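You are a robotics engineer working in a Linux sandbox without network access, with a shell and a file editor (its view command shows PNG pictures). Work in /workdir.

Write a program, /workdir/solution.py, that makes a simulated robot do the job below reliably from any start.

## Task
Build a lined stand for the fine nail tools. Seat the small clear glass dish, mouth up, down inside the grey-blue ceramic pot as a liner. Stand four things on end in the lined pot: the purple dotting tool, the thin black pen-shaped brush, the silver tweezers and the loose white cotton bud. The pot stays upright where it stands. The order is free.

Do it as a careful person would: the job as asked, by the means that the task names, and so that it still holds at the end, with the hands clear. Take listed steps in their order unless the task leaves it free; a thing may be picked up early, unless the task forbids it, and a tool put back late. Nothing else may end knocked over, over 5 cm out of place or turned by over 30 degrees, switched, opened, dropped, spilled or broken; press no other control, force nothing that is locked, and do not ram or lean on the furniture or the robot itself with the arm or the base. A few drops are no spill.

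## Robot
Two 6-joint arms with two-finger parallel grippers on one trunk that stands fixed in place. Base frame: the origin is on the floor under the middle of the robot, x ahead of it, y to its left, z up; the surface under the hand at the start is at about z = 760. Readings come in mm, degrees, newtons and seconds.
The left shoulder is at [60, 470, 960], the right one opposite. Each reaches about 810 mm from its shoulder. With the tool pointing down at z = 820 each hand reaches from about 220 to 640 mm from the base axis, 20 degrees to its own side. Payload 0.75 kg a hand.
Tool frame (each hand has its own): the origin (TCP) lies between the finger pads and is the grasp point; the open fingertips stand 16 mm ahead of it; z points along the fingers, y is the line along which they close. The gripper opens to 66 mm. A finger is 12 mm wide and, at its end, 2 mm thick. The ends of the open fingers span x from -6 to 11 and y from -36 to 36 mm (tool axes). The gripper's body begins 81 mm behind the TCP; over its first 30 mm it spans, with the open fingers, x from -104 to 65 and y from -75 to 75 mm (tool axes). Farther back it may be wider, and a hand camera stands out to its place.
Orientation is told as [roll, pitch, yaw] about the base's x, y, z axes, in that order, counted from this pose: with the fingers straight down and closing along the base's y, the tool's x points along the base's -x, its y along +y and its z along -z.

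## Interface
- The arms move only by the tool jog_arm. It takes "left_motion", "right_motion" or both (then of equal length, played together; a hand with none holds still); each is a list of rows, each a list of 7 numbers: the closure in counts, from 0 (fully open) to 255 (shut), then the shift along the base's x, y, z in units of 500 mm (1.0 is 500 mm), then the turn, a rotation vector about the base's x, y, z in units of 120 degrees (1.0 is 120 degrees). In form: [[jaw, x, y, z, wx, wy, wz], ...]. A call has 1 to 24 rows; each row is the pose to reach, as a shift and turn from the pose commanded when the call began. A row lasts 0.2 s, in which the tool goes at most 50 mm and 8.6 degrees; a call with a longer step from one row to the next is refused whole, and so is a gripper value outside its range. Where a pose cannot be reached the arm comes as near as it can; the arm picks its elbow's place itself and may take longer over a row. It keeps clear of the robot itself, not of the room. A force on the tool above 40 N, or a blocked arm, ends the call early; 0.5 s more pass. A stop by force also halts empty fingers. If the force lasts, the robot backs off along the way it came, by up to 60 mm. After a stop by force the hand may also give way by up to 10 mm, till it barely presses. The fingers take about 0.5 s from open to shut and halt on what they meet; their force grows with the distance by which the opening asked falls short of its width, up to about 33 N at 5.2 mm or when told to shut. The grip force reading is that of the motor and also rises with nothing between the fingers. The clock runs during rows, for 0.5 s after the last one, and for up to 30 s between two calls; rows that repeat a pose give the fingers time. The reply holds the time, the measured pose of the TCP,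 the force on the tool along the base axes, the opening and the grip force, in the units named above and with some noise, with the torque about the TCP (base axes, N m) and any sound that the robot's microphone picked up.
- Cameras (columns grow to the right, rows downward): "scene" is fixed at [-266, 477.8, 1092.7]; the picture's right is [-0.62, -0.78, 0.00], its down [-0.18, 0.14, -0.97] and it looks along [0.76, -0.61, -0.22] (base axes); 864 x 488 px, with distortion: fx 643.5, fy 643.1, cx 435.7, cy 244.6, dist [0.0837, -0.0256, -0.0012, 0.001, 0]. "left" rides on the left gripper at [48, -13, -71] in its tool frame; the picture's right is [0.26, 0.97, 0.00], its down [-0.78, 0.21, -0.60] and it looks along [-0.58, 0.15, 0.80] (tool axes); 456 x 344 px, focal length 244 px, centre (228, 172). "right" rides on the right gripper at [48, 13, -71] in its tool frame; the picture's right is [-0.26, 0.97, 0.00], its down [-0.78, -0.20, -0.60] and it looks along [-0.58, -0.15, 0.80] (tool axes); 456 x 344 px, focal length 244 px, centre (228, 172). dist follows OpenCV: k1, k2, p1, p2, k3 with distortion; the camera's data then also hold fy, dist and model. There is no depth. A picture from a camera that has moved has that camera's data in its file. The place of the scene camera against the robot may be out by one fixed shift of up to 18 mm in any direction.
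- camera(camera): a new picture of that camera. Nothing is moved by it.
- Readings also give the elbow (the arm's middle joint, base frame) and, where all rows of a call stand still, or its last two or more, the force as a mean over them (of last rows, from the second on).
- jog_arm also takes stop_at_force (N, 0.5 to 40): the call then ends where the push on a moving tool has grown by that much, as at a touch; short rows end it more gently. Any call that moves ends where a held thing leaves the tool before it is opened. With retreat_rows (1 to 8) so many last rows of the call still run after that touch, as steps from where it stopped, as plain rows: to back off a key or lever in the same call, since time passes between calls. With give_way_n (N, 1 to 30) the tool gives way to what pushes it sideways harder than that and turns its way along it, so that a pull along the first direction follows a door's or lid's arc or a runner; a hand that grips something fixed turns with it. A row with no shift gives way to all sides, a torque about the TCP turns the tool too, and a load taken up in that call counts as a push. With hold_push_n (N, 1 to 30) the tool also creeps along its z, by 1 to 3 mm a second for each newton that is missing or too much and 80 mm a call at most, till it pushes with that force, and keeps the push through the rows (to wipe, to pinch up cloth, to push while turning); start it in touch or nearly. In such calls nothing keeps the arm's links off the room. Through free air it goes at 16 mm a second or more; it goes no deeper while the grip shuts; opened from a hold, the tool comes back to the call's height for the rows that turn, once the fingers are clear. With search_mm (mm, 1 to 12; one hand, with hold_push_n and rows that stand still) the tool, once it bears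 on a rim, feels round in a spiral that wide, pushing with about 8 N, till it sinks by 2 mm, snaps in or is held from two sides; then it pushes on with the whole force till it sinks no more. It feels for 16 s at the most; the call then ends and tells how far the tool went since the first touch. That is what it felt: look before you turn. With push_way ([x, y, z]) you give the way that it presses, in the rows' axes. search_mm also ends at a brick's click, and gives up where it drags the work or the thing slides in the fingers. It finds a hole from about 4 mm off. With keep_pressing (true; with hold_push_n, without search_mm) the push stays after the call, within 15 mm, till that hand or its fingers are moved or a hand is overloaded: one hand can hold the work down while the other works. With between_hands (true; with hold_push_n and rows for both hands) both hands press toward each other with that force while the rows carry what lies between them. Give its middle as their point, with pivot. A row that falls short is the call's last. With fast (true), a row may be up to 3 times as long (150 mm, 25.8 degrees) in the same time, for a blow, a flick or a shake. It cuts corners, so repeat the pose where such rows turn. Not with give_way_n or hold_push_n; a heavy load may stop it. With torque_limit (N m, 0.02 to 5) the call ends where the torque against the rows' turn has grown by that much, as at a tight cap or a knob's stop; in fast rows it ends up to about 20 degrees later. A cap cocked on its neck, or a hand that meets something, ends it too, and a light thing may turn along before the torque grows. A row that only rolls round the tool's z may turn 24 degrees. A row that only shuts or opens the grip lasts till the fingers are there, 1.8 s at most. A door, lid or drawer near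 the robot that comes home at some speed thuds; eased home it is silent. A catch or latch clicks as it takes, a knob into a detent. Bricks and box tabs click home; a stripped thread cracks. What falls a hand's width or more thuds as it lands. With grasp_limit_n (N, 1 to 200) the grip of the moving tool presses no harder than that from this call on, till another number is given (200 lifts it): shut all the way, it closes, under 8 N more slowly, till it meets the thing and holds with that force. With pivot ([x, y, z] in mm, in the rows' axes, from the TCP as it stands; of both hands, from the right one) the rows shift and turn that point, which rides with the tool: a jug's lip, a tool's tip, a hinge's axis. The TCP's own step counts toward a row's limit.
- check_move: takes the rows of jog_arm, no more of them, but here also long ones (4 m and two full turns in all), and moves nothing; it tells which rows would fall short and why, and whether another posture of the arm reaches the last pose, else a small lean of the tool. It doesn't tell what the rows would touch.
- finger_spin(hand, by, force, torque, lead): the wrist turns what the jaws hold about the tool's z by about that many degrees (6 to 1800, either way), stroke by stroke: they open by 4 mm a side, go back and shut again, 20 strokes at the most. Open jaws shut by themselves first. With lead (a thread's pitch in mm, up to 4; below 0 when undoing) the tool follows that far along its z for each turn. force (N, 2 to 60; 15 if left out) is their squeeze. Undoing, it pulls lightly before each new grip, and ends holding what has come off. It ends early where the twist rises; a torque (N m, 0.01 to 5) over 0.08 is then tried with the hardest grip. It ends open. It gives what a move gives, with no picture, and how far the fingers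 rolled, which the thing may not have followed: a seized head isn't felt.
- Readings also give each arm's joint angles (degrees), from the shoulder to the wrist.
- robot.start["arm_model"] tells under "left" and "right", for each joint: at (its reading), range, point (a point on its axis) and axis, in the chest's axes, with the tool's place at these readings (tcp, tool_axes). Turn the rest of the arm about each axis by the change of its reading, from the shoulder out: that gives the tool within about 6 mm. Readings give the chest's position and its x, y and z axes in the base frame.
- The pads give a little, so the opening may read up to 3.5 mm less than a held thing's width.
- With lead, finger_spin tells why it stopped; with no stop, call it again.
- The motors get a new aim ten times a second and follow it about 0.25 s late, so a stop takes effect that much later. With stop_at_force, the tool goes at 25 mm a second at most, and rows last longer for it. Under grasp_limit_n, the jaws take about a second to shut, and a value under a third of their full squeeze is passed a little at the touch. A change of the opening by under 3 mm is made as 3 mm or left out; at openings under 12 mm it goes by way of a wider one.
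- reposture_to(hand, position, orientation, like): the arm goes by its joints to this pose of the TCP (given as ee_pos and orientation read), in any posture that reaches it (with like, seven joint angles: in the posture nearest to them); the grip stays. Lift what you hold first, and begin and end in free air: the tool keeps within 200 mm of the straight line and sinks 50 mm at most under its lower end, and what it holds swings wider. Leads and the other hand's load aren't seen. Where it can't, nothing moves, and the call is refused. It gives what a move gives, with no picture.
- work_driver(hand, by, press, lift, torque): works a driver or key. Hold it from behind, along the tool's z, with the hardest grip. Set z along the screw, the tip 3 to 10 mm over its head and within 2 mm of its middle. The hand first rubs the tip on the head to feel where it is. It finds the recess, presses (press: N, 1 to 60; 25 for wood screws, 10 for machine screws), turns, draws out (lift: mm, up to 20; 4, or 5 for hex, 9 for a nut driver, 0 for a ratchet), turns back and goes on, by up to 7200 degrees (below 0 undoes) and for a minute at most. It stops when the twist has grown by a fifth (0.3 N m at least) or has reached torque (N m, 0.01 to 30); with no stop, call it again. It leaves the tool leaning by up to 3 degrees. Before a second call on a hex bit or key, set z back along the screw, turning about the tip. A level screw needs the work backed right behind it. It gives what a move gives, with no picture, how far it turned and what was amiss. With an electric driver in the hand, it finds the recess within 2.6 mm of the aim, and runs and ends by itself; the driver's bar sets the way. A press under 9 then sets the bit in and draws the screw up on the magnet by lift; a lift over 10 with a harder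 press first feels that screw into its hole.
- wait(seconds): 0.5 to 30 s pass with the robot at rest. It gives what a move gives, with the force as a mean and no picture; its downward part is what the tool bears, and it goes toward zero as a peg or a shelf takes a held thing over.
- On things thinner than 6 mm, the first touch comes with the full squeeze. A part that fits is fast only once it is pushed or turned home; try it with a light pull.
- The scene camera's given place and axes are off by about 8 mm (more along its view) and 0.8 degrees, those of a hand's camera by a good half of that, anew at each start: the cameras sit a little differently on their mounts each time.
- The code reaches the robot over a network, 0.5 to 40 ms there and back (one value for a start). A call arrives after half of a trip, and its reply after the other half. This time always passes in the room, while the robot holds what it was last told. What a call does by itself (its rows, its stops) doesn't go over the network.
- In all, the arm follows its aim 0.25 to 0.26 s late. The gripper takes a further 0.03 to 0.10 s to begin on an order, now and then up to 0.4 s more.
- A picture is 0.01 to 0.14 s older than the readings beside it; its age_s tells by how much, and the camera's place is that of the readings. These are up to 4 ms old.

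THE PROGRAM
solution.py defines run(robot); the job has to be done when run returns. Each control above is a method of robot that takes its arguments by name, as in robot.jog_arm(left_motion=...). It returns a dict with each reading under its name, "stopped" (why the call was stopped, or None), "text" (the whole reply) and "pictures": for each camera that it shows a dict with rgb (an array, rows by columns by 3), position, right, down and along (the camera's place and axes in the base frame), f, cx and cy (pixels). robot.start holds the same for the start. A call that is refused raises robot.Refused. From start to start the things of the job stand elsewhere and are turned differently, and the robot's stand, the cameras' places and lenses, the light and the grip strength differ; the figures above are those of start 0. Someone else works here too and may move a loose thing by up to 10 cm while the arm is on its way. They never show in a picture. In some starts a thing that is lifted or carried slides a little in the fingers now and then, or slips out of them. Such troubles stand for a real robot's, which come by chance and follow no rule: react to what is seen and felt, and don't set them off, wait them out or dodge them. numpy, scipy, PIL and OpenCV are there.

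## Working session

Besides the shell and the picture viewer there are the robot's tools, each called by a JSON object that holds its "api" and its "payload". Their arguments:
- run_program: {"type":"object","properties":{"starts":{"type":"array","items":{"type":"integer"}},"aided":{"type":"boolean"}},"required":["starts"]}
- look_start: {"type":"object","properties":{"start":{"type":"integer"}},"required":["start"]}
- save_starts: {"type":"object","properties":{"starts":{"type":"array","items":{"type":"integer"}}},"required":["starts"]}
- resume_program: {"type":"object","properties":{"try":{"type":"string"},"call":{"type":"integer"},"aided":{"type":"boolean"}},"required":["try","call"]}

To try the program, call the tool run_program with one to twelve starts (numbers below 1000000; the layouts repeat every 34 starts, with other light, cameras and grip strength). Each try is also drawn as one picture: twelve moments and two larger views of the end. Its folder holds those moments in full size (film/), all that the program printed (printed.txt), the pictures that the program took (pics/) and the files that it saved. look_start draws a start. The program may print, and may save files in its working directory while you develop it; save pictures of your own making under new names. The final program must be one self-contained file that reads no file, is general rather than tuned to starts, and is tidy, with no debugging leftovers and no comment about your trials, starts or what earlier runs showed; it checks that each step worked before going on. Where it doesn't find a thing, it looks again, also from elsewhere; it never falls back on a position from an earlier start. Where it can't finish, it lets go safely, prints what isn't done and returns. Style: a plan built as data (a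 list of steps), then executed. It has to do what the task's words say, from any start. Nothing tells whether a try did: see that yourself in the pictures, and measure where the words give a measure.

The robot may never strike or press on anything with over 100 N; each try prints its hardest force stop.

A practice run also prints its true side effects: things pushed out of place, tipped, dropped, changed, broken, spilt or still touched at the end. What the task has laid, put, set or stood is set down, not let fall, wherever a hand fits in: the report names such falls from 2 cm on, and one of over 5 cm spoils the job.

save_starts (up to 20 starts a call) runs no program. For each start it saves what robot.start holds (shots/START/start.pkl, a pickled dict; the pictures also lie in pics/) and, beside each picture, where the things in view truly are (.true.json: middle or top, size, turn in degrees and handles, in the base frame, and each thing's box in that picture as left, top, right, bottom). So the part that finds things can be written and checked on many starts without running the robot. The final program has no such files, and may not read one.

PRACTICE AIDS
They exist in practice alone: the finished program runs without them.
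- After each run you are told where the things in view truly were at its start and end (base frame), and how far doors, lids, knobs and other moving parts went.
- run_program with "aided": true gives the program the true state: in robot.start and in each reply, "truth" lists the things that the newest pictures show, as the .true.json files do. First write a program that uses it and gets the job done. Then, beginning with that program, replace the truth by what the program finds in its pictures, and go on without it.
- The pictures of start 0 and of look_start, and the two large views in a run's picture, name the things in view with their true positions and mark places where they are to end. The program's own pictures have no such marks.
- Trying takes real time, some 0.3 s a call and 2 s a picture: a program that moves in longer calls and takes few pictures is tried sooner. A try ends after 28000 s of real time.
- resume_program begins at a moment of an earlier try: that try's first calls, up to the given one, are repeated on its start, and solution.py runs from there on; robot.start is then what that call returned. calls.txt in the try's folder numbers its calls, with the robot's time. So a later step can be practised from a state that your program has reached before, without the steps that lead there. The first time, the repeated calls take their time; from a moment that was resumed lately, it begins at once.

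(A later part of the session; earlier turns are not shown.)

```bash
cd /workdir && cat src/f_job.py
```

```text
# ------------------------------------------------------------------------------------------
# The steps of the job
# ------------------------------------------------------------------------------------------
# Poses of the left hand from which to take pictures, mirrored for the right one:
# x, y, z, yaw, pitch, roll.
OVERVIEWS = [(270, 200, 990, 0, 5, 0), (260, 60, 980, 0, 5, 0), (370, 130, 980, 0, 10, 0),
             (390, 40, 930, 10, -12, 0), (460, 170, 950, 60, -5, 0), (490, 130, 930, 125, -10, 0)]
SLANTED_VIEWS = [(470, 120, 930, -10, -35, 0), (480, 60, 930, 75, -40, 0), (400, 260, 930, -30, 0, 25)]
EMPTY = 0.35        # shut fingers that read less may hold nothing


class Job:
    def __init__(self, robot):
        reply = dict(robot.start)
        self.arms = [Arm(robot, "left", reply), Arm(robot, "right", reply)]
        self.table = Table()
        self.grasp = None       # by which a thing is being held
        self.taken_from = None
        self.shifts = itertools.cycle([(0, 0), (15, 25), (-10, -20)])

    def other(self, arm):
        return self.arms[arm is self.arms[0]]

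    def travel(self, arm, tip, axes):
        arm.travel(tip, axes, self.table.height)

    def park(self, arm):
        if np.linalg.norm(arm.pose[0] - arm.rest_pose[0]) > 30:
            self.travel(arm, *arm.rest_pose)

    # Looking
    def look_at(self, arm, target, yaw, slope, nearest, other=None):
        self.travel(arm, *plan_watching(arm, target, yaw, slope, nearest, self.table, other))
        arm.grip(FULL_OPENING)
        return arm.look_still()

    def tour(self, poses):
        """Each hand's pictures from these poses, which are shifted a little every time."""
        forward, outward = next(self.shifts)
        views = {}
        for arm in self.arms:
            self.park(self.other(arm))
            arm.grip(FULL_OPENING)
            side, views[arm] = arm.chain.side, []
            for x, y, z, yaw, pitch, roll in poses:
                self.travel(arm, (x + forward, -side * (y + outward), z), hand_axes(side * yaw, pitch, side * roll))
                views[arm].append(arm.look_still())
        return views

    def survey(self):
        """Calibrates both arms on the patterned mat, and notes where everything lies."""
        tours = self.tour(OVERVIEWS + SLANTED_VIEWS)
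        views = sum(tours.values(), [])
        for arm, own in tours.items():
            arm.chain.tip_in_camera = find_fingertips(own)
        for view in views:
            view.place()
        pairs = flat_matches(views)
        note("pairs", len(pairs))
        if len(pairs) < 15 or fit_corrections([arm.chain for arm in self.arms], views, pairs) > 0.6:
            raise Trouble("the pictures of the table do not agree")
        for arm in self.arms:
            if np.linalg.norm(arm.chain.tip_offset() - TIP_IN_TOOL) > 4.5:
                raise Trouble(f"the {arm.name} fingertips are not where the camera should show them")
        self.table.read(views)
        note("survey", [(thing.name, round(spot.score, 2)) for thing, spot in self.table.spots.items()])

    def search(self):
        note("SEARCH")
        self.table.read(sum(self.tour(OVERVIEWS).values(), []))

    def approach(self, thing):
        """Brings a hand just over the thing, which two close looks or a fresh search must show unmoved."""
        doubted = None
        for _ in range(4):
            if not {thing, POT} <= set(self.table.spots):
                self.search()
            believed = self.table.spots.pop(thing, None)
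            if believed is None:
                raise Trouble(f"the {thing.name} was not found")
            unmoved = doubted is not None and np.linalg.norm(believed.middle - doubted.middle) < 6
            grasp, direct = plan_grasp(thing, believed, self.arms, self.table)
            note("plan", thing.name, grasp.arm.name, grasp.cost, direct, grasp.tip, grasp.axes[2], grasp.opening)
            arm = grasp.arm
            self.park(self.other(arm))
            view = self.look_at(arm, believed.middle, bearing(-grasp.pose(believed)[1][:, 0]), 75, 180)
            mark("close", thing=thing.name, middle=believed.middle, angle=believed.angle)
            spot = self.table.refine(thing, view, believed) or (believed if unmoved else None)
            if spot:
                tip, axes = grasp.pose(spot)
                arm.grip(grasp.opening)
                self.travel(arm, tip + 28 * UP, axes)
                view = arm.look_still()
                mark("hover", thing=thing.name, middle=spot.middle, angle=spot.angle)
                if is_there(thing, spot, view) or unmoved:
                    self.table.spots[thing] = spot
                    return grasp, direct
                note("GONE")
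            doubted = believed
        raise Trouble(f"the {thing.name} could not be made out")

    # Taking and putting down
    def has_slipped(self):
        arm = self.grasp.arm
        return arm.opening < self.grasp.thing.grip[0] or "left the tool" in (arm.reply.get("stopped") or "")

    def check_grip(self):
        if self.has_slipped():
            raise Trouble(f"the {self.grasp.thing.name} has slipped out of the fingers")

    def let_go(self, opening):
        arm, self.grasp = self.grasp.arm, None
        arm.load = np.zeros((0, 3))
        arm.grip(opening)

    def pick(self, thing):
        grasp, direct = self.approach(thing)
        arm, spot = grasp.arm, self.table.spots[thing]
        tip, axes = grasp.pose(spot)
        self.table.tries[thing] += 1
        if thing is DISH:
            arm.lower(tip, axes, (16, 8))
            if not arm.settle(tip, axes):
                raise Trouble("the fingers did not come down astride the dish's wall")
        else:
            arm.touch_down(tip, axes)
        note("down", arm.pose[0] - tip, arm.reply[arm.name + "_ft_force"])
        arm.grip(0)
        note("gripped", arm.opening, arm.reply[arm.name + "_gripper_force"], arm.pose[0] - tip, arm.reply[arm.name + "_ft_force"])
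        peek(arm)
        if not thing.grip[0] < arm.opening < thing.grip[1]:
            raise Trouble(f"the fingers did not close on the {thing.name} as they should")
        self.grasp, self.taken_from = grasp, self.table.spots.pop(thing)
        arm.load = (thing_points(thing, spot) - tip) @ axes
        arm.slide(tip + 30 * UP, axes, step=10)
        peek(arm)
        self.check_grip()
        return direct

    def put_down(self):
        grasp, arm = self.grasp, self.grasp.arm
        self.table.moves[grasp.thing] += 1
        spot = plan_put_down(grasp, self.arms, self.table) or self.taken_from
        note("put down", spot.middle, spot.angle)
        tip, axes = grasp.pose(spot)
        self.park(self.other(arm))
        self.travel(arm, tip + 30 * UP, axes)
        arm.touch_down(tip, axes)
        self.let_go(grasp.opening)
        self.table.spots[grasp.thing] = spot
        arm.slide(tip + 40 * UP, axes, step=10)

    def fetch(self, thing):
        """Takes the thing up, by way of another place where it can't go straight to the pot."""
        for _ in range(3):
            if self.pick(thing):
                return self.grasp
            self.put_down()
        raise Trouble(f"no hand can take the {thing.name} to the pot")

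    def recover(self):
        """Sets down what is held and brings both hands clear."""
        for arm in self.arms:
            arm.forget_command()
        if self.grasp and self.has_slipped():
            tip, axes = self.grasp.arm.pose
            if np.linalg.norm((tip + axes @ self.grasp.arm.load.mean(axis=0) - self.table.pot)[:2]) < POT.bore:
                self.table.inside.append(self.grasp.thing)
            self.let_go(9)
        if self.grasp:
            self.put_down()
        for arm in self.arms:
            if arm.jaw == 255:
                arm.grip(arm.opening + 8)
        for arm in sorted(self.arms, key=lambda one: -one.pose[0][2]):
            self.park(arm)

    # Working at the pot
    def watch_pot(self, poses, level, yaw, slope):
        """Posts the free hand's camera on the pot; tells whether it stands where it was."""
        holder = self.grasp.arm
        outline = np.vstack([holder.chain.outline(holder.chain.solve(*pose)) for pose in poses])
        believed, views = self.table.spots[POT], []
        for swing, steeper in ((0, 0), (30, 15), (-30, 25)):
            views.append(self.look_at(self.other(holder), at_height(believed.middle, level), yaw + swing,
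                                      slope + steeper, 220, outline))
            seen = find_vessel(POT, views, around(believed, 130))
            mark("pot", middle=believed.middle)
            note("pot", seen.middle - believed.middle, seen.score)
            if seen.gap(believed) < 7:
                return True
        if seen.score < POT.least_score:
            raise Trouble("the pot is not to be seen")
        self.table.spots[POT] = seen
        self.park(self.other(holder))
        return False

    def make_sure_gone(self, thing):
        """For a thing that was let go in the pot but can't be made out in there."""
        self.search()
        if thing in self.table.spots:
            self.table.inside.remove(thing)
            raise Trouble(f"the {thing.name} is on the table, not in the pot")
        print(f"The {thing.name} is hard to see in the pot, but it is nowhere on the table.")

    def line(self):
        """Puts the dish into the pot, and sets it right until it is seen to sit flat."""
        if DISH in self.table.inside:
            self.make_sure_gone(DISH)
        else:
            self.lower_dish()
        for _ in range(4):
            foot, axis, score = self.look_into_pot()
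            if score < 0.45:
                self.make_sure_gone(DISH)
            if axis[2] > 0.99:
                self.table.liner_offset = at_height(foot - self.table.pot, 0)
                self.table.wanted.remove(DISH)
                return
            self.right_dish(foot, axis)
        raise Trouble("the glass dish does not sit flat in the pot")

    def lower_dish(self):
        """Takes the dish, tilted, as deep into the pot as the fingers go, and lets it settle."""
        arm = self.fetch(DISH).arm
        for _ in range(3):
            tip, axes = self.release_for_dish()
            above = at_height(tip, RIM + 52)
            beside = above + 90 * unit(at_height(arm.chain.shoulder - above, 0))
            self.travel(arm, beside, axes)
            if self.watch_pot([(point, axes) for point in (beside, above, tip)], RIM, -50 * arm.chain.side, 45):
                break
        else:
            raise Trouble("the pot does not keep its place")
        arm.slide(above, axes)
        self.check_grip()
        grasp, score = measure_pinch(self.grasp, arm.look(), arm.pose)
        mark("pinch")
        if score > 0.2:
            self.grasp = grasp
            tip, axes = self.release_for_dish(axes)
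        arm.lower(tip, axes, RIM - tip[2] + np.array([48, 40, 32, 22, 8, -6]))
        if not arm.settle(tip, axes):
            raise Trouble("the glass dish does not go into the pot")
        note("in", arm.pose[0] - tip, tip[2] - RIM, arm.opening)
        peek(arm)
        self.check_grip()
        self.table.inside.append(DISH)
        self.let_go(9)
        arm.slide(at_height(tip, RIM + 52), axes, step=6)

    def release_for_dish(self, near=None):
        cost, pose = plan_lining(self.grasp, self.table, near)
        if cost > HARDEST + 10:
            raise Trouble("the glass dish cannot be taken into the pot as it is held")
        return pose

    def look_into_pot(self):
        arm = min(self.arms, key=lambda one: np.linalg.norm(self.table.pot - one.chain.shoulder))
        self.park(self.other(arm))
        yaw = bearing(self.table.pot - arm.chain.shoulder)
        views = [self.look_at(arm, at_height(self.table.pot, RIM - 30), yaw + swing, 80, 170) for swing in (-40, 40)]
        pot = find_vessel(POT, views, around(self.table.spots[POT], 100))
        mark("liner", middle=self.table.pot)
        if pot.score < POT.least_score:
            self.search()
            raise Trouble("the pot was not to be seen")
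        foot, axis, score = measure_liner(pot.middle, views)
        note("liner", pot.middle - self.table.pot, pot.score, foot - pot.middle, score, np.degrees(np.arccos(axis[2])))
        self.table.spots[POT] = pot
        return foot, axis, score

    def right_dish(self, foot, axis):
        plans = {arm: plan_righting(arm, self.table.pot, foot, axis) for arm in self.arms}
        arm = min(plans, key=lambda one: plans[one][0])
        cost, (over, start, *push) = plans[arm]
        if cost == np.inf:
            raise Trouble("no hand can reach the leaning dish")
        note("RIGHT", arm.name, cost)
        self.park(self.other(arm))
        arm.grip(0)
        self.travel(arm, *over)
        arm.lower(*start, (40, 25, 10))
        for pose in push:
            arm.slide(*pose, step=4)
            note("push", arm.pose[0] - pose[0], arm.reply[arm.name + "_ft_force"])
            peek(arm)

    def stand(self, rod):
        if rod in self.table.inside or not self.lower_rod(rod):
            self.make_sure_gone(rod)
        self.table.wanted.remove(rod)

    def lower_rod(self, rod):
        """Turns the rod upright and sets it into the liner; tells whether it is seen to stand."""
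        arm, held = self.fetch(rod).arm, Held.by(self.grasp)
        watcher = self.other(arm)
        for _ in range(3):
            yaw = self.bearing_for(rod, held)
            poses = standing_poses(rod, held, self.table, yaw)
            self.travel(arm, *poses[0])
            if self.watch_pot(poses, RIM + 45, yaw - 90 * arm.chain.side, 30):
                break
        else:
            raise Trouble("the pot does not keep its place")
        for _ in range(3):
            views, places = [], []
            for pose in poses[:2]:
                arm.slide(*pose)
                views.append(watcher.look())
                places.append(arm.pose)
            self.check_grip()
            seen, score = measure_held(rod, held, views, places)
            mark("held", thing=rod.name, arm=arm.name, foot=held.foot, way=held.way)
            note("held", yaw, seen.foot - held.foot, np.degrees(np.arcsin(np.cross(held.way, seen.way)[1])), score, arm.opening)
            if score < 8:
                if arm.opening < EMPTY:
                    raise Trouble(f"the {rod.name} is not to be seen in the fingers")
                break
            moved, held = np.linalg.norm(seen.foot - held.foot), seen
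            yaw = self.bearing_for(rod, held, (yaw - 15, yaw, yaw + 15)) if moved > 8 else yaw
            poses = standing_poses(rod, held, self.table, yaw)
            if moved < 8:
                break
        else:
            raise Trouble(f"the {rod.name} does not keep still in the fingers")
        beside, over, (tip, axes) = poses
        if (tip + axes @ held.foot)[2] > LINER_FLOOR + 25:
            raise Trouble(f"the {rod.name} is held too short to be set down")
        arm.slide(over[0], axes)
        arm.lower(tip, axes, (over[0][2] - tip[2] - 18, 30, 10))
        note("in", arm.pose[0] - tip, tip[2] + (axes @ held.foot)[2], arm.opening)
        peek(watcher)
        self.check_grip()
        self.table.inside.append(rod)
        self.let_go(18)
        arm.slide(tip - 45 * axes[:, 2] + 18 * UP, axes, step=8)
        arm.slide(*places[0])
        after = watcher.look()
        score = standing_score(rod, self.table.pot, after, views, finger_parts(*arm.pose, 20))
        mark("stands", thing=rod.name, arm=arm.name, middle=self.table.pot)
        note("stands", score)
        self.park(watcher)
        return score > 5

    def bearing_for(self, rod, held, *yaws):
        cost, yaw = plan_standing(self.grasp.arm, rod, held, self.table, *yaws)
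        if cost > HARDEST + 10:
            raise Trouble(f"the {rod.name} cannot be brought upright over the pot")
        return yaw


# What each step is to achieve, how, and whether the later steps depend on it.
PLAN = [
    ("look over the table", Job.survey, (), True),
    ("seat the glass dish in the pot", Job.line, (), True),
    ("stand the cotton bud in the pot", Job.stand, (BUD,), False),
    ("stand the tweezers in the pot", Job.stand, (TWEEZERS,), False),
    ("stand the brush in the pot", Job.stand, (BRUSH,), False),
    ("stand the dotting tool in the pot", Job.stand, (DOTTER,), False),
]
ATTEMPTS = 5


def run(robot):
    job = Job(robot)

    def attempt(action, *things):
        try:
            action(job, *things)
            return True
        except (Trouble, robot.Refused) as trouble:
            print(f"Trouble: {trouble}")
            return False

    def recover():
        return any(attempt(Job.recover) for _ in range(3))

    steps, left = [(step, True) for step in PLAN], []
    while steps:
        step, may_wait = steps.pop(0)
        aim, action, things, needed = step
        done = attempt(action, *things)
        for _ in range(ATTEMPTS - 1):
            done = done or (recover() and attempt(action, *things))
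        keep(job)
        if done:
            continue
        if not recover() or needed:
            left += [aim] + [later[0] for later, _ in steps]
            break
        if may_wait and steps:
            steps.append((step, False))
        else:
            left.append(aim)
    recover()
    print("Not done: " + "; ".join(left) if left else "Done: the lined pot holds all four things.")
```

```bash
cd /workdir && cat src/c_calib.py src/d_find.py src/e_dish.py src/e_watch.py
```

```text
# ------------------------------------------------------------------------------------------
# Calibration: where the cameras and the fingertips truly are
# ------------------------------------------------------------------------------------------
def plane_grid(low, high, z, step=1.0):
    x, y = np.meshgrid(np.arange(low[0], high[0], step), np.arange(low[1], high[1], step))
    return np.dstack([x, y, np.full_like(x, z)]).astype(np.float32)


def find_fingertips(views):
    """The hand frame's origin in the camera's frame, from the open fingers' outline."""
    view, chain = views[0], views[0].chain
    greys = [cv2.cvtColor(v.rgb, cv2.COLOR_RGB2GRAY).astype(np.float32) for v in views]
    grey = np.percentile([g / np.percentile(g, 80) for g in greys], 70, axis=0).astype(np.float32)
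    zoom = 4
    grey = cv2.resize(grey, None, fx=zoom, fy=zoom, interpolation=cv2.INTER_CUBIC)
    _, labels = cv2.connectedComponents((grey < 0.55).astype(np.uint8))
    place, axes = chain.mount
    corners = [np.array([TIP_WIDTH / 2, sign * view.opening / 2, 0]) for sign in (-1, 1)]

    def pixel(point):
        local = axes.T @ (point + TIP_IN_TOOL - place)
        return view.centre + view.focal * local[:2] / local[2]

    seen = []
    for corner in corners:
        sign = np.sign(corner[1])
        column, row = (zoom * pixel(corner + [-5, sign * 5, -20])).astype(int)
        near = labels[max(row - 40 * zoom, 0):row + 40 * zoom, max(column - 40 * zoom, 0):column + 40 * zoom]
        rows, columns = np.nonzero(labels == 1 + np.argmax(np.bincount(near.ravel(), minlength=2)[1:]))
        outline = (np.c_[columns, rows] + 0.5) / zoom - 0.5
        outline = outline[np.linalg.norm(outline - pixel(corner), axis=1) < 60]
        outward = unit(pixel(corner + [1, -sign, 0]) - pixel(corner))
        seen.append(view.rays(outline[np.argmax(outline @ outward)]))
    depths = np.linalg.lstsq(np.c_[-seen[0], seen[1]], axes.T @ (corners[1] - corners[0]), rcond=None)[0]
    return (seen[0] * depths[0] + seen[1] * depths[1]) / 2 - axes.T @ [TIP_WIDTH / 2, 0, 0]


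def flat_matches(views):
    """Pixels that pairs of pictures show of the same flat pattern on the table."""
    grid = plane_grid((250, -400), (900, 500), MAT)
    sift = cv2.SIFT_create(1500, contrastThreshold=0.02)
    features = []
    for view in views:
        top = view.sample(cv2.cvtColor(view.rgb, cv2.COLOR_RGB2GRAY), grid, cv2.INTER_CUBIC)
        usable = view.shows(grid) & (np.linalg.norm(grid - view.origin, axis=2) < 650)
        keys, descriptors = sift.detectAndCompute(top, cv2.erode(usable.astype(np.uint8), np.ones((7, 7))))
        features.append((np.array([key.pt for key in keys]).reshape(-1, 2) + grid[0, 0, :2], descriptors))
    pairs = []
    for (i, (a, a_looks)), (j, (b, b_looks)) in itertools.combinations(enumerate(features), 2):
        if min(len(a), len(b)) < 12:
            continue
        near = (np.linalg.norm(a[:, None] - b[None], axis=2) < 110).astype(np.uint8)
        found = [m[0] for m in cv2.BFMatcher().knnMatch(a_looks, b_looks, k=2, mask=near)
                 if len(m) == 2 and m[0].distance < 0.75 * m[1].distance]
        if len(found) < 12:
            continue
        a, b = a[[m.queryIdx for m in found]], b[[m.trainIdx for m in found]]
        warp, agree = cv2.findHomography(a, b, cv2.RANSAC, 1.3)
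        if warp is not None and agree.sum() >= 12:
            chosen = np.flatnonzero(agree)[::int(agree.sum()) // 60 + 1]
            pairs.append((i, j, *(views[k].rays(views[k].project(np.c_[p[chosen], np.full(len(chosen), MAT)]))
                                  for k, p in ((i, a), (j, b)))))
    return pairs


def fit_corrections(chains, views, pairs):
    """Corrects both arms so that all pictures agree on the table; returns the misfit in pixels."""
    first, second = (np.concatenate([np.full(len(pair[2]), pair[k]) for pair in pairs]) for k in (0, 1))
    rays = [np.vstack([pair[k] for pair in pairs]) for k in (2, 3)]
    spread = np.tile(Chain.SPREAD, len(chains))

    def misfit(x):
        corrections = dict(zip(chains, x.reshape(len(chains), -1)))
        origins, axes = map(np.array, zip(*(v.chain.camera(v.q, corrections[v.chain]) for v in views)))
        spots, depths = [], []
        for index, local in zip((first, second), rays):
            direction = np.einsum("nij,nj->ni", axes[index], local)
            depths.append((MAT - origins[index, 2]) / direction[:, 2])
            spots.append(origins[index, :2] + direction[:, :2] * depths[-1][:, None])
        return ((spots[0] - spots[1]) * (2 * views[0].focal / sum(depths))[:, None]).ravel()

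    x = np.concatenate([chain.correction for chain in chains])
    for scale in (20, 10, 5, 3, 2, 1, 0.7, 0.7, 0.7):
        error = misfit(x)
        slopes = np.array([(misfit(x + 1e-3 * e) - error) / 1e-3 for e in np.eye(len(x))])
        weight = 0.3 / (1 + (error / scale) ** 2) ** 2
        x = x - np.linalg.solve(slopes * weight @ slopes.T + np.diag(spread ** -2.0),
                                slopes * weight @ error + x / spread ** 2)
    for chain, correction in zip(chains, x.reshape(len(chains), -1)):
        chain.correction = correction
    for view in views:
        view.place()
    return np.median(np.abs(misfit(x)))


# ------------------------------------------------------------------------------------------
# The things of the job, and how they are found on the table
# ------------------------------------------------------------------------------------------
WORK_AREA = np.array([[230.0, -400.0], [650.0, 400.0]])


@dataclass(frozen=True)
class Vessel:
    """A round, open thing; it is known by its level circles (radius, height, weight)."""
    name: str
    radius: float
    bore: float
    height: float
    grip: tuple        # least and greatest opening of fingers that hold it properly
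    circles: tuple
    faintest_edge: float
    least_score: float


@dataclass(frozen=True)
class Rod:
    """A long, thin thing; it is known by strokes (from, to, sideways at both, width, shade).

    Lengths count from the foot, which is the end that it is to stand on.
    """
    name: str
    length: float
    thickness: float
    point: float       # length of its fine end; a rod without one may stand either way up
    holds: tuple       # where to grip it, best first
    grip: tuple        # least and greatest opening of fingers that hold it properly
    seat: tuple        # where in the liner to put its foot
    strokes: tuple
    tint: tuple
    detail: float
    faintest: float
    least_score: float
    shiny: bool = False


@dataclass
class Spot:
    """Where a thing was seen: its middle, and for a rod the bearing from foot to head."""
    middle: np.ndarray
    angle: float
    score: float

    def gap(self, other):
        """Millimetres plus degrees between two sightings."""
        return np.linalg.norm(self.middle - other.middle) + abs((self.angle - other.angle + 180) % 360 - 180)


GREY, PURPLE = (1 / 3, 1 / 3, 1 / 3), (0.5, -1.0, 0.5)
POT = Vessel("pot", 32, 27, 70, (), ((27.5, 70, 1), (30.5, 70, 1), (31, 0, 0.5)), 0.03, 0.3)
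DISH = Vessel("glass dish", 21, 18, 28, (1.5, 7), ((19, 28, 1), (21, 28, 1), (14, 6.5, 1), (17, 0, 0.6)), 0.004, 0.34)
DOTTER = Rod("dotting tool", 125, 7, 31, (76, 68, 84, 60, 50), (4, 9), (-5, 2), ((0, 94, 0, 7, 1),), PURPLE, 6, 0.03, 0.6)
BRUSH = Rod("brush", 125, 7, 31, (76, 68, 84, 60, 50), (4, 9), (0, -5),
            ((0, 94, 0, 7, -1.1), (0, 105, 0, 14, -0.22), (94, 125, 0, 3, -0.3)), GREY, 6, 0.1, 0.6)
TWEEZERS = Rod("tweezers", 110, 9, 0, (65, 59, 71, 53), (-1, 10), (3, 4),
               ((0, 110, 4.3, 2.5, -0.22), (0, 110, -4.3, 2.5, -0.22), (40, 85, 0, 4, -0.3), (0, 105, 0, 11, -0.15)),
               GREY, 7, 0.02, 0.52, shiny=True)
BUD = Rod("cotton bud", 74, 4, 0, (56, 50), (-1, 5), (7, 0),
          ((0, 74, 0, 9, -0.16), (1, 73, 0, 2.2, 0.22), (2, 13, 0, 4, 0.17), (61, 72, 0, 4, 0.17)),
          GREY, 2.5, 0.01, 0.62)
RODS = (DOTTER, BRUSH, TWEEZERS, BUD)  # the most distinct first


def around(spot, reach):
    """The part of the work area within this reach of a spot."""
    return np.clip(np.clip(spot.middle[:2].round(), *WORK_AREA) + [[-reach], [reach]], *WORK_AREA)


def blur(image, sigma):
    return cv2.GaussianBlur(image, (0, 0), sigma)


def peak(scores):
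    """The highest score of a map with its column and row, to a fraction of a cell."""
    row, column = np.unravel_index(np.argmax(scores[1:-1, 1:-1]), np.subtract(scores.shape, 2))
    near = scores[row:row + 3, column:column + 3]
    shift = [np.clip((a - c) / min(2 * (a - 2 * b + c), -1e-9), -1, 1) for a, b, c in (near[1], near[:, 1])]
    return float(near[1, 1]), np.array([column + 1, row + 1]) + shift


def find_vessel(vessel, views, area, hidden=(), pot=None):
    """The place, clear of the pot, where the edges in the pictures best follow the vessel's circles."""
    x, y = np.meshgrid(*[np.arange(-35, 36.0)] * 2)
    radial = (x - 1j * y) ** 2 / np.maximum(x * x + y * y, 1)
    agreement, evidence = 0.0, 0.05
    for height in {circle[1] for circle in vessel.circles}:
        grid = plane_grid(area[0] - 35, area[1] + 35, TABLE + height)
        edges, weights = 0.0, 0.0
        for view in views:
            top = view.sample(view.shade, grid, cv2.INTER_CUBIC)
            slope = (cv2.Scharr(top, -1, 1, 0) + 1j * cv2.Scharr(top, -1, 0, 1)) / 32
            weight = view.weight(grid, hidden)
            edges = edges + weight * slope ** 2 / (np.abs(slope) ** 2 + vessel.faintest_edge ** 2)
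            weights = weights + weight
        ring = sum(share * np.exp(-(np.hypot(x, y) - radius) ** 2) / (11 * radius)
                   for radius, level, share in vessel.circles if level == height)
        agreement = (agreement + cv2.filter2D(edges.real.copy(), -1, (ring * radial).real)
                     - cv2.filter2D(edges.imag.copy(), -1, (ring * radial).imag))
        evidence = evidence + cv2.filter2D(weights, -1, ring) + 0.15 * ring.sum()
    scores = blur(agreement / evidence, 1.0)
    if pot is not None:
        scores[np.linalg.norm(grid[..., :2] - pot[:2], axis=2) < POT.radius + vessel.radius - 4] = 0
    score, place = peak(scores[35:-35, 35:-35])
    return Spot(at_height(area[0] + place, TABLE + vessel.height / 2), 0.0, score)


def front_edge(views):
    """The x at which the table begins."""
    grid = plane_grid((200, -300), (400, 300), TABLE)
    steps, weights = 0.0, 0.02
    for view in views:
        weight = view.weight(grid)
        steps = steps + weight * cv2.Scharr(blur(view.sample(view.shade, grid), 2), -1, 1, 0)
        weights = weights + weight
    return grid[0, np.argmax(np.abs(np.median(steps / weights, axis=0))), 0]


def contrast_map(views, area, hidden=()):
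    """The table from above, as each colour's contrast with its surroundings."""
    grid = plane_grid(*area, TABLE + 3)
    total, weights = 0.0, 0.02
    for view in views:
        top = view.sample(view.rgb, grid, cv2.INTER_CUBIC)
        weight = view.weight(grid, hidden)[..., None]
        total = total + weight * np.log((top + np.float32(8)) / (cv2.medianBlur(top, 31) + np.float32(8)))
        weights = weights + weight
    return total / weights


def busy(contrast):
    return (blur(np.abs(contrast).mean(axis=2), 2) > 0.07).astype(np.uint8)


def patterned(contrast):
    """The large areas of the map that are covered with print or with other things."""
    disc = cv2.getStructuringElement(cv2.MORPH_ELLIPSE, (21, 21))
    solid = cv2.morphologyEx(cv2.morphologyEx(busy(contrast), cv2.MORPH_CLOSE, disc), cv2.MORPH_OPEN, disc)
    _, labels, stats, _ = cv2.connectedComponentsWithStats(solid)
    return solid * (stats[:, cv2.CC_STAT_AREA] > 9000)[labels]


def rod_pattern(rod, along, across):
    """How a rod looks at these distances from its middle, and the window that frames it."""
    pattern = np.zeros_like(along)
    u = along + rod.length / 2
    for start, end, splay, width, shade in rod.strokes:
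        off = np.abs(across - splay * (u - start) / (end - start))
        pattern += shade * np.clip(np.minimum(width / 2 - off, np.minimum(u - start, end - u)) / 2 + 0.5, 0, 1)
    beyond = np.abs(along) - rod.length / 2
    window = (beyond < 14) * (np.abs(across) < rod.thickness / 2 + 8) * np.where(beyond > 0, 3, 1)
    return pattern - blur(pattern, rod.detail), (window / window.sum()).astype(np.float32)


def correlation(pattern, patch, window, faintest):
    return np.sum(window * pattern * patch) / np.sqrt(
        np.sum(window * (patch ** 2 + faintest ** 2)) * np.sum(window * pattern ** 2) + 1e-12)


def strip_points(spot, along, across):
    return spot.middle + along[..., None] * heading(spot.angle) + across[..., None] * heading(spot.angle + 90)


def look_up(values, origin, points, order=1):
    """A map's values at these points of the table."""
    return ndimage.map_coordinates(values, [points[..., 1] - origin[1], points[..., 0] - origin[0]],
                                   order=order, mode="nearest")


def centred_on_detail(rod, spot, contrast, origin):
    """Slides a rod whose parts may look dark or bright along its line, to cover the most detail."""
    strip = look_up(contrast.mean(axis=2), origin, strip_points(spot, *np.meshgrid(np.arange(-100, 101), np.arange(-10, 11))))
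    strip = ndimage.uniform_filter1d(strip, 5, axis=1)
    detail = np.abs(strip - ndimage.gaussian_filter1d(strip, 2, axis=0))[3:-3].max(axis=0)
    middle = 70 + np.argmax(np.convolve(np.log(detail + 0.01), np.ones(rod.length + 1), "same")[70:131])
    foot, head = strip[8:13, middle - 52:middle - 25], strip[8:13, middle + 25:middle + 52]
    return Spot(spot.middle + (middle - 100) * heading(spot.angle), spot.angle + 180 * (foot.mean() > head.mean()), spot.score)


def match_rod(rod, contrast, origin):
    """The place and bearing at which the rod's pattern correlates best with the map."""
    image = contrast @ np.float32(rod.tint)
    image -= blur(image, rod.detail)
    x, y = np.meshgrid(*[np.arange(-80, 81, dtype=np.float32)] * 2)
    rough = []
    for angle in range(0, 180, 4):
        c, s, _ = np.float32(heading(angle))
        pattern, window = rod_pattern(rod, c * x + s * y, c * y - s * x)
        energy = np.maximum(cv2.filter2D(image ** 2, -1, window), 0) + rod.faintest ** 2
        for flip, way in ((0, 1), (180, -1)):
            agreement = cv2.filter2D(image, -1, (pattern * window)[::way, ::way])
            rough.append((*peak(agreement / np.sqrt(energy * np.sum(window * pattern ** 2))), angle + flip))
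    along, across = x[60:-60], y[60:-60]
    pattern, window = rod_pattern(rod, along, across)

    def seen(values, pose):
        c, s, _ = heading(pose[2])
        return ndimage.map_coordinates(values, [pose[1] + s * along + c * across, pose[0] + c * along - s * across], order=1)

    def misfit(pose):
        return -correlation(pattern, seen(image, pose), window, rod.faintest)

    _, place, angle = max(rough, key=lambda entry: entry[0])
    edges = np.abs(contrast.mean(axis=2) - blur(contrast.mean(axis=2), 2.5))
    choices = []
    for start in ([*place, angle], [*(place - rod.point * heading(angle)[:2]), angle + 180]):
        fit = minimize(misfit, start, method="Nelder-Mead",
                       options={"initial_simplex": start + np.vstack([np.zeros(3), 2 * np.eye(3)]), "xatol": 0.1})
        strip = (along > rod.length / 2 - rod.point + 5) & (along < rod.length / 2 - 5) & (np.abs(across) < 4)
        pointed = seen(edges, fit.x)[strip].sum() / 30
        choices.append((pointed - fit.fun, Spot(at_height(origin + fit.x[:2], TABLE + rod.thickness / 2), fit.x[2], float(-fit.fun))))
    spot = max(choices, key=lambda choice: choice[0])[1]
    return centred_on_detail(rod, spot, contrast, origin) if rod.shiny else spot


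def rod_presence(rod, spot, view):
    """How well the part that a picture from close by shows matches the rod at this spot."""
    along, across = np.meshgrid(np.arange(-80, 81, dtype=np.float32), np.arange(-20, 21, dtype=np.float32))
    pattern, window = rod_pattern(rod, along, across)
    area = around(spot, 90)
    image = contrast_map([view], area) @ np.float32(rod.tint)
    image -= blur(image, rod.detail)
    scores = []
    for aside in np.arange(-4, 4.1, 0.5):
        points = strip_points(spot, along, across + aside)
        scores.append(correlation(pattern, look_up(image, area[0], points), window * view.shows(points), rod.faintest))
    return max(scores)


def rod_line(rod, spot, count=26):
    return spot.middle + np.linspace(-0.5, 0.5, count)[:, None] * rod.length * heading(spot.angle)


def blank(image, rod, spot, origin):
    ends = np.round(rod_line(rod, spot, 2)[:, :2] - origin).astype(int).tolist()
    cv2.line(image, *ends, 0, int(rod.thickness + 10))


# ------------------------------------------------------------------------------------------
# How the dish sits, in the fingers and in the pot
# ------------------------------------------------------------------------------------------
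def seen_in_pot(view, points, pot):
    """Which points are not behind the pot's wall."""
    rays = view.origin - points
    at_rim = points + rays * (RIM - points[..., 2:]) / rays[..., 2:]
    return (points[..., 2] > RIM) | (np.linalg.norm(at_rim[..., :2] - pot[:2], axis=-1) < POT.bore - 0.5)


def dish_scores(views, feet, frames, pot=None):
    """For each pose of the dish, how well the pictures' edges follow its circles."""
    radial = circle([0, 0], 1, 0) @ np.swapaxes(frames, 1, 2)
    round_about = np.cross(frames[:, None, :, 2], radial)
    agreement, evidence = 0.0, 10.0
    for view in views:
        shade = blur(view.shade, 0.8)
        slope = (cv2.Scharr(shade, -1, 1, 0) + 1j * cv2.Scharr(shade, -1, 0, 1)) / 32
        edges = slope ** 2 / (np.abs(slope) ** 2 + 0.01 ** 2)
        edges = blur(np.dstack([edges.real, edges.imag]).astype(np.float32), 1.0)
        for radius, level, share in DISH.circles:
            points = feet[:, None] + level * frames[:, None, :, 2] + radius * radial
            course = (view.project(points + round_about) - view.project(points)) @ [1, 1j]
            weight = share * view.shows(points) * (1 if pot is None else seen_in_pot(view, points, pot))
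            agreement = agreement - np.sum(weight * (view.sample(edges, points) @ [1, 1j] * course.conj() / course).real, axis=1)
            evidence = evidence + weight.sum(axis=1)
    return agreement / evidence


def measure_pinch(grasp, view, pose):
    """The grasp as the holding hand's picture shows it, and a score."""
    guesses = np.array(list(itertools.product(range(-45, 46, 3), range(-6, 7), (-1, 0, 1), range(-8, 9))))
    frames = pose[1] @ Rotation.from_euler("y", guesses[:, :1], degrees=True).as_matrix() @ grasp.axes.T
    feet = pose[0] + guesses[:, 1:] @ pose[1].T - frames @ grasp.tip
    scores = dish_scores([view], feet, frames) - np.abs(guesses) @ [0.001, 0.003, 0.003, 0.003]
    best = np.argmax(scores)
    note("pinch", guesses[best], scores[best], scores[np.abs(guesses).sum(axis=1) == 0][0])
    return Grasp(DISH, grasp.arm, (pose[0] - feet[best]) @ frames[best], frames[best].T @ pose[1],
                 grasp.opening, grasp.cost), scores[best]


def measure_liner(pot, views):
    """The dish on the pot's floor: the middle of its foot, its axis, and a score."""
    leans = [np.zeros(3)] + [tilt * heading(angle) for tilt in (14, 22, 30, 38, 46, 56, 70, 82) for angle in range(0, 360, 15)]
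    shifts = plane_grid((-8, -8), (9, 9), 0).reshape(-1, 3)
    feet, frames = [], []
    for frame in map(turn, leans):
        body = dish_outline() @ frame.T
        middle = at_height((body.max(axis=0) + body.min(axis=0)) / 2, body[:, 2].min())
        for shift in shifts - middle:
            if np.linalg.norm((body + shift)[:, :2], axis=1).max() < POT.bore + 2:
                feet.append(at_height(pot, POT_FLOOR) + shift)
                frames.append(frame)
    scores = dish_scores(views, np.array(feet), np.array(frames), pot)
    best = np.argmax(scores)
    note("lean", len(feet), scores[np.array(frames)[:, 2, 2] > 0.999].max(), scores[np.array(frames)[:, 2, 2] < 0.95].max())
    return feet[best], frames[best][:, 2], scores[best]
# ------------------------------------------------------------------------------------------
# Watching one hand's work with the other hand's camera
# ------------------------------------------------------------------------------------------
def change_map(view, other):
    """For each pixel, from 0 to 1, how surely two pictures from one post differ there."""
    pixels = np.dstack(np.meshgrid(*map(np.arange, view.shade.shape[::-1])))
    points = view.origin + 300 * view.rays(pixels) @ view.axes.T
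    new = blur(view.rgb + np.float32(8), 0.7)
    old = other.sample(blur(other.rgb + np.float32(8), 0.7), points, cv2.INTER_CUBIC)
    light = cv2.medianBlur(np.clip(128 * new / old + 0.5, 0, 255).astype(np.uint8), 31) / np.float32(128)
    size = np.sum((new - old * light) ** 2, axis=2)
    edges = cv2.morphologyEx(old.mean(axis=2), cv2.MORPH_GRADIENT, np.ones((3, 3)))
    return size / (size + 8 * np.median(size[view.free > 0]) + (0.4 * edges) ** 2)


def line_evidence(view, change, lines, width, hidden):
    """For each point of these lines, how far a changed stripe of this width runs through it."""
    side = np.cross(lines[:, -1:] - lines[:, :1], lines - view.origin)
    side /= np.linalg.norm(side, axis=-1, keepdims=True)

    def mean(offsets):
        return np.mean([view.sample(change, lines + offset * side) for offset in offsets], axis=0)

    stripe = mean((-width / 4, 0, width / 4)) - mean((-width / 2 - 3, width / 2 + 3))
    return (stripe - 0.22) * view.shows(lines, hidden)


def measure_held(rod, held, views, poses):
    """How the rod sits in the hand, from two pictures with the hand at two poses; and a score."""
    hold = -held.foot @ held.way
    grip = held.foot + hold * held.way
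    along = np.arange(8.0, rod.length)
    guesses = list(itertools.product(np.arange(-48, 49, 1.5), range(-6, 7)))
    ways = np.array([about_y(swing) @ held.way for swing, _ in guesses])
    starts = grip + np.cross(ways, [0, 1, 0]) * np.array(guesses)[:, 1:]
    lines = starts[:, None] - along[:, None] * ways[:, None]
    hidden = [part for tip, axes in poses for part in finger_parts(tip, axes, rod.thickness)]
    evidence = sum(line_evidence(view, change_map(view, other), tip + lines @ axes.T, rod.thickness, hidden)
                   for view, other, (tip, axes) in zip(views, views[::-1], poses))
    scores = np.cumsum(evidence, axis=1) - 0.12 * np.abs(along - hold) - (np.abs(guesses) @ [0.04, 0.3])[:, None]
    line, end = np.unravel_index(np.argmax(scores), scores.shape)
    return Held(lines[line, end], ways[line]), scores[line, end]


def standing_score(rod, pot, view, earlier, hidden):
    """How clearly the picture shows a rod that leans in the pot and that the earlier ones lack."""
    lines = []
    for angle, out, aside in itertools.product(range(0, 360, 5), (-10, -3, 4, 11), (-6, 0, 6)):
        foot = at_height(pot, LINER_FLOOR) + out * heading(angle) + aside * heading(angle + 90)
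        for reach in (POT.bore - rod.thickness / 2, POT.bore - 10):
            way = unit(at_height(pot, RIM) + reach * heading(angle) - foot)
            lines.append(foot + np.arange(20, rod.length - rod.point / 2)[:, None] * way)
    lines = np.array(lines)
    change = np.min([change_map(view, other) for other in earlier], axis=0)
    return (line_evidence(view, change, lines, rod.thickness, hidden) * seen_in_pot(view, lines, pot)).sum(axis=1).max()
```

```bash
cd /workdir && cat dev/fs.py dev/fs2.py dev/rec.py dev/sm.py dev/ed.py dev/plans.py; ls runs; ls runs/017*/ | head -50
```

```text
"""largest horizontal force readings in free air, with the arm's stretch"""
import sys,glob; sys.path.insert(0,'dev')
from load import *
G=src('a_geometry','b_arm'); globals().update(G)
for run in sys.argv[1:]:
    start,calls,dbg=pickle.load(open(run+'/rec.pkl','rb'))
    fake=Fake(start); arms={n:Arm(fake,n,start) for n in('left','right')}
    o=[]; big=[]
    for k,(name,kw,r) in enumerate(calls):
        if name!='jog_arm': continue
        n=list(kw)[0].split('_')[0]; a=arms[n]; a.reply=r; f=np.array(r[n+'_ft_force']); q=a.q
        big.append((np.linalg.norm(f),k,n[0],q[2]-a.chain.kink,q[4]))
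        if r['stopped'] and 'force' in r['stopped']:
            o.append(f"   STOP {k} {n} {np.round(r[n+'_ee_pos'])} F{np.round(f)} bend {q[2]-a.chain.kink:.0f} wrist {q[4]:.0f} {r['stopped'][:18]} of {len(kw[n+'_motion'])}")
    big.sort(reverse=True)
    print(run[5:],' '.join(f'{b[0]:.0f}{b[2]}@{b[3]:.0f}' for b in big[:4]),*o,sep='\n' if o else ' ')
import sys,glob; sys.path.insert(0,'dev')
from load import *
G=src('a_geometry','b_arm'); globals().update(G)
run=sys.argv[1]
start,calls,dbg=pickle.load(open(run+'/rec.pkl','rb'))
fake=Fake(start); arms={n:Arm(fake,n,start) for n in('left','right')}
for k in map(int,sys.argv[2:]):
    name,kw,r=calls[k]; n=list(kw)[0].split('_')[0]; a=arms[n]
    j=k-1
    while 'left_ee_pos' not in calls[j][2]: j-=1
    a.reply=calls[j][2]; p,ax=a.read_pose()
    Q=[a.q]+[a.chain.inverse(p+500*np.array(row[1:4]),turn(120*np.array(row[4:]))@ax) for row in kw[n+'_motion']]
    print(k,r['stopped'],'F0',a.reply[n+'_ft_force']); print('   bend',np.round([q[2]-a.chain.kink for q in Q[:10]]),'sh',np.round([q[1] for q in Q[:10]]))
    print('   ',r['text'][:100].replace('\n',' | '))


# ---- practice only: records every call for offline replay
class _Recorder:
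    def __init__(self, robot):
        self._r, self.start, self.Refused, self.calls = robot, robot.start, robot.Refused, []
    def __getattr__(self, name):
        def call(**kw):
            reply = getattr(self._r, name)(**kw)
            keep = {k: v for k, v in reply.items() if k not in ('pictures',)}
            keep['pictures'] = {c: dict(p) for c, p in reply['pictures'].items()} if name == 'camera' else {}
            self.calls.append((name, kw, keep))
            return reply
        return call
DBG = {'marks': []}
def note(*a):
    def f(x):
        if isinstance(x, np.ndarray): return str(np.round(x, 2 if np.abs(x).max() <= 1 else 1).tolist())
        if isinstance(x, (float, np.floating)): return f'{x:.2f}'
        return str(x)
    print('#%d' % len(DBG['rec'].calls), *map(f, a))
def mark(kind, **kw): DBG['marks'].append((kind, len(DBG['rec'].calls) - 1, kw))
def peek(arm): arm.look()
def keep(job): DBG['chains'] = [(a.chain.correction, a.chain.mount, a.chain.tip_in_camera) for a in job.arms]
_run = run
def run(robot):
    import pickle, sys, traceback, io, contextlib
    rec = _Recorder(robot)
    out = io.StringIO()
    DBG['rec'] = rec
    try:
        with contextlib.redirect_stdout(out):
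            _run(rec)
    except Exception:
        out.write(traceback.format_exc())
        print('CRASH', traceback.format_exc()[-400:])
    finally:
        del DBG['rec']
        start = {k: v for k, v in robot.start.items() if k != 'pictures'}
        start['pictures'] = {c: dict(p) for c, p in robot.start['pictures'].items()}
        pickle.dump((start, rec.calls, globals().get('DBG')), open('rec.pkl', 'wb'))
        open('log.txt', 'w').write(out.getvalue())
        print('\n'.join(l for l in out.getvalue().splitlines() if not l.startswith('#'))[-700:])
"""short summary of runs"""
import sys,re,pickle,numpy as np
N=['tool pot','glass dish','cotton bud','decal tweezers','clean-up brush','dotting tool']
for run in sys.argv[1:]:
    L=open(run+'/log.txt').read().splitlines(); o=[]
    for l in L:
        k,*w=l.split(' ',2) if l.startswith('#') else ('','!',l)
        t=w[0]; r=w[1] if len(w)>1 else ''
        n=[float(x) for x in re.findall(r'-?\d+\.?\d*',r)]
        if t=='!': 
            if not r.startswith('Done'): o.append('<<'+r[:90]+'>>')
        elif t=='plan': o.append(f"\n  {k} {r[:3]} {'L' if ' left ' in r else 'R'}{n[0]:.0f}{'' if 'True' in r else ' relay'}")
        elif t=='seen': o.append('s'+(f'{n[0]:.2f}/{n[1]:.0f}' if n else '-'))
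        elif t=='down': o.append(f'd{np.hypot(n[0],n[1]):.1f},{n[2]:.1f},F{n[5]:.0f}')
        elif t=='gripped': o.append(f'g{n[0]:.1f}')
        elif t=='held': o.append(f'h{np.linalg.norm(n[1:4]):.0f}/{n[4]:.0f}°/{n[5]:.0f}')
        elif t=='in': o.append(f'in{np.hypot(n[0],n[1]):.1f},{n[2]:.1f}@{n[3]:.0f}')
        elif t=='stands': o.append(f'st{n[0]:.0f}')
        elif t=='liner': o.append(f"li{n[3]:.2f},{n[7]:.2f}"+(f",{n[8]:.0f}°" if len(n)>8 else ""))
        elif t=="pinch": o.append("pi"+",".join(f"{x:.0f}" for x in n[:4])+f"/{n[4]:.2f}")
        elif t=='pot' and len(n)==4 and n[2]==0: o.append(f'p{np.hypot(n[0],n[1]):.0f}/{n[3]:.2f}')
        elif t in("GONE","SEARCH","put","RIGHT"): o.append(t)
        elif t=='survey': o.append('sv '+','.join(f'{x:.2f}'[1:] for x in n))
    start,calls,dbg=pickle.load(open(run+'/rec.pkl','rb')); T={}; T0={}
    for c in calls:
        for t in c[2].get('truth',[]) if c[0]=='camera' else []: T[t['name']]=t; T0.setdefault(t['name'],t)
    e=''
    if 'tool pot' in T:
        P=np.array(T['tool pot']['centre'])
        e=f"\n  END pot{np.linalg.norm(P-T0['tool pot']['centre']):.0f} "+' '.join(f"{n[:2]}{np.hypot(*(np.array(T[n]['centre'])-P)[:2]):.0f},{T[n]['centre'][2]:.0f}/{T[n]['tilt']}" for n in N[1:] if n in T)
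    print(run[5:],' '.join(o)+e)
def sub(path, a, b):
    s=open(path).read(); assert s.count(a)==1, (path, a, s.count(a)); open(path,'w').write(s.replace(a,b))
def between(path, a, b, new):
    s=open(path).read(); i=s.index(a); j=s.index(b,i); open(path,'w').write(s[:i]+new+s[j:])
A,B,C,D,P,W,E,F=('src/'+n+'.py' for n in 'a_geometry b_arm c_calib d_find e_plan e_watch e_dish f_job'.split())
"""plan all grasps on the true layouts"""
import sys,time,json; sys.path.insert(0,'dev')
from load import *
G=src('a_geometry','b_arm','c_calib','d_find','e_plan'); globals().update({k:v for k,v in G.items() if k[0]!='_'})
TN={POT:'tool pot',DISH:'glass dish',DOTTER:'dotting tool',BRUSH:'clean-up brush',TWEEZERS:'decal tweezers',BUD:'cotton bud'}
arms,views,dbg,calls,start=load('runs/005_start0',G); arms=list(arms.values())
for a in arms: a.chain.correction*=0
def cam(a,w,tg): 
    c=a.chain.camera(a.chain.solve(*w))[0]; return bearing(tg-c),np.linalg.norm(tg-c)
for s in map(int,sys.argv[1:]):
    T={}
    for c in ['scene','left','right']:
        for t in json.load(open(f'shots/{s}/pics/000_{c}.true.json'))['things']: T.setdefault(t['name'],t)
    tb=Table(); tb.front=T["cotton bud"]["centre"][0]-110 if "cotton bud" in T else 280; tb.to_clutter=np.full((800,420),50.)
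    for k,n in TN.items():
        if n in T: tb.spots[k]=Spot(np.array(T[n]['centre']),0 if isinstance(k,Vessel) else T[n]['yaw'] if k is TWEEZERS else 90,1)
    out=[]; t0=time.time()
    for k in (DISH,BUD,TWEEZERS,BRUSH,DOTTER):
      if k not in tb.spots: continue
      try:
        sp=tb.spots.pop(k)
        g,direct=plan_grasp(k,sp,arms,tb)
        yaw=bearing(-g.pose(sp)[1][:,0]); b,d=cam(g.arm,plan_watching(g.arm,sp.middle,yaw,75,180,tb),sp.middle)
        o=f"{k.name[:2]} {g.arm.name[0]}{g.cost:.0f}"+(f" r{np.degrees(np.arcsin(g.axes[2,1])):.0f}" if abs(g.axes[2,1])>.01 and k is not DISH else '')+(f' L{d:.0f}' if d>260 else '')
        if not direct:
            tb.moves[k]+=1; sp=plan_put_down(g,arms,tb); g,direct=plan_grasp(k,sp,arms,tb); o+=f' RELAY {g.arm.name[0]} {direct}'
        other=arms[g.arm is arms[0]]
        if direct and k is not DISH:
            h=Held.by(g); yaw=plan_standing(g.arm,k,h,tb)[1]; P=standing_poses(k,h,tb,yaw)
            ol=np.vstack([g.arm.chain.outline(g.arm.chain.solve(*p)) for p in P])
            tg=at_height(tb.pot,RIM+45); b,d=cam(other,plan_watching(other,tg,yaw-90*g.arm.chain.side,30,220,tb,ol),tg)
            o+=f' y{yaw} w{abs(b-yaw):.0f}@{d:.0f}'
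        elif direct:
            tip,axes=plan_lining(g,tb)[1]; above=at_height(tip,RIM+52); beside=above+90*unit(at_height(g.arm.chain.shoulder-above,0))
            ol=np.vstack([g.arm.chain.outline(g.arm.chain.solve(p,axes)) for p in (tip,above,beside)])
            tg=at_height(tb.pot,RIM); b,d=cam(other,plan_watching(other,tg,-50*g.arm.chain.side,45,220,tb,ol),tg)
            o+=f' d{RIM-tip[2]:.0f} @{d:.0f}'
      except Trouble as e: o+=' !!'+str(e)
      out.append(o); tb.inside.append(k)
    print(s,'|'.join(out),f'{time.time()-t0:.0f}s')
003_start26
004_start0
004_start3
004_start6
004_start7
005_start0
005_start3
005_start6
005_start8
006_start1
006_start2
007_start1
007_start12
007_start19
007_start2
008_start1
008_start12
008_start19
008_start2
009_start29
009_start3
009_start31
009_start33
009_start6
009_start8
011_start6
012_start10
012_start11
012_start13
012_start14
012_start15
012_start4
012_start5
012_start9
013_start16
013_start17
013_start18
013_start20
013_start21
013_start22
013_start23
013_start24
014_start22
014_start23
014_start25
014_start27
014_start28
014_start30
014_start32
014_start9
015_start34
015_start35
015_start36
015_start37
015_start38
015_start39
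015_start40
015_start41
015_start46
015_start9
016_start47
016_start48
016_start49
016_start50
016_start52
017_start47
017_start48
017_start49
017_start50
runs/017_start47/:
calls.txt
film
film.png
log.txt
pics
printed.txt
rec.pkl
solution.py

runs/017_start48/:
calls.txt
film
film.png
log.txt
pics
printed.txt
rec.pkl
solution.py

runs/017_start49/:
calls.txt
film
film.png
log.txt
pics
printed.txt
rec.pkl
solution.py

runs/017_start50/:
calls.txt
film
film.png
log.txt
pics
printed.txt
rec.pkl
solution.py
```

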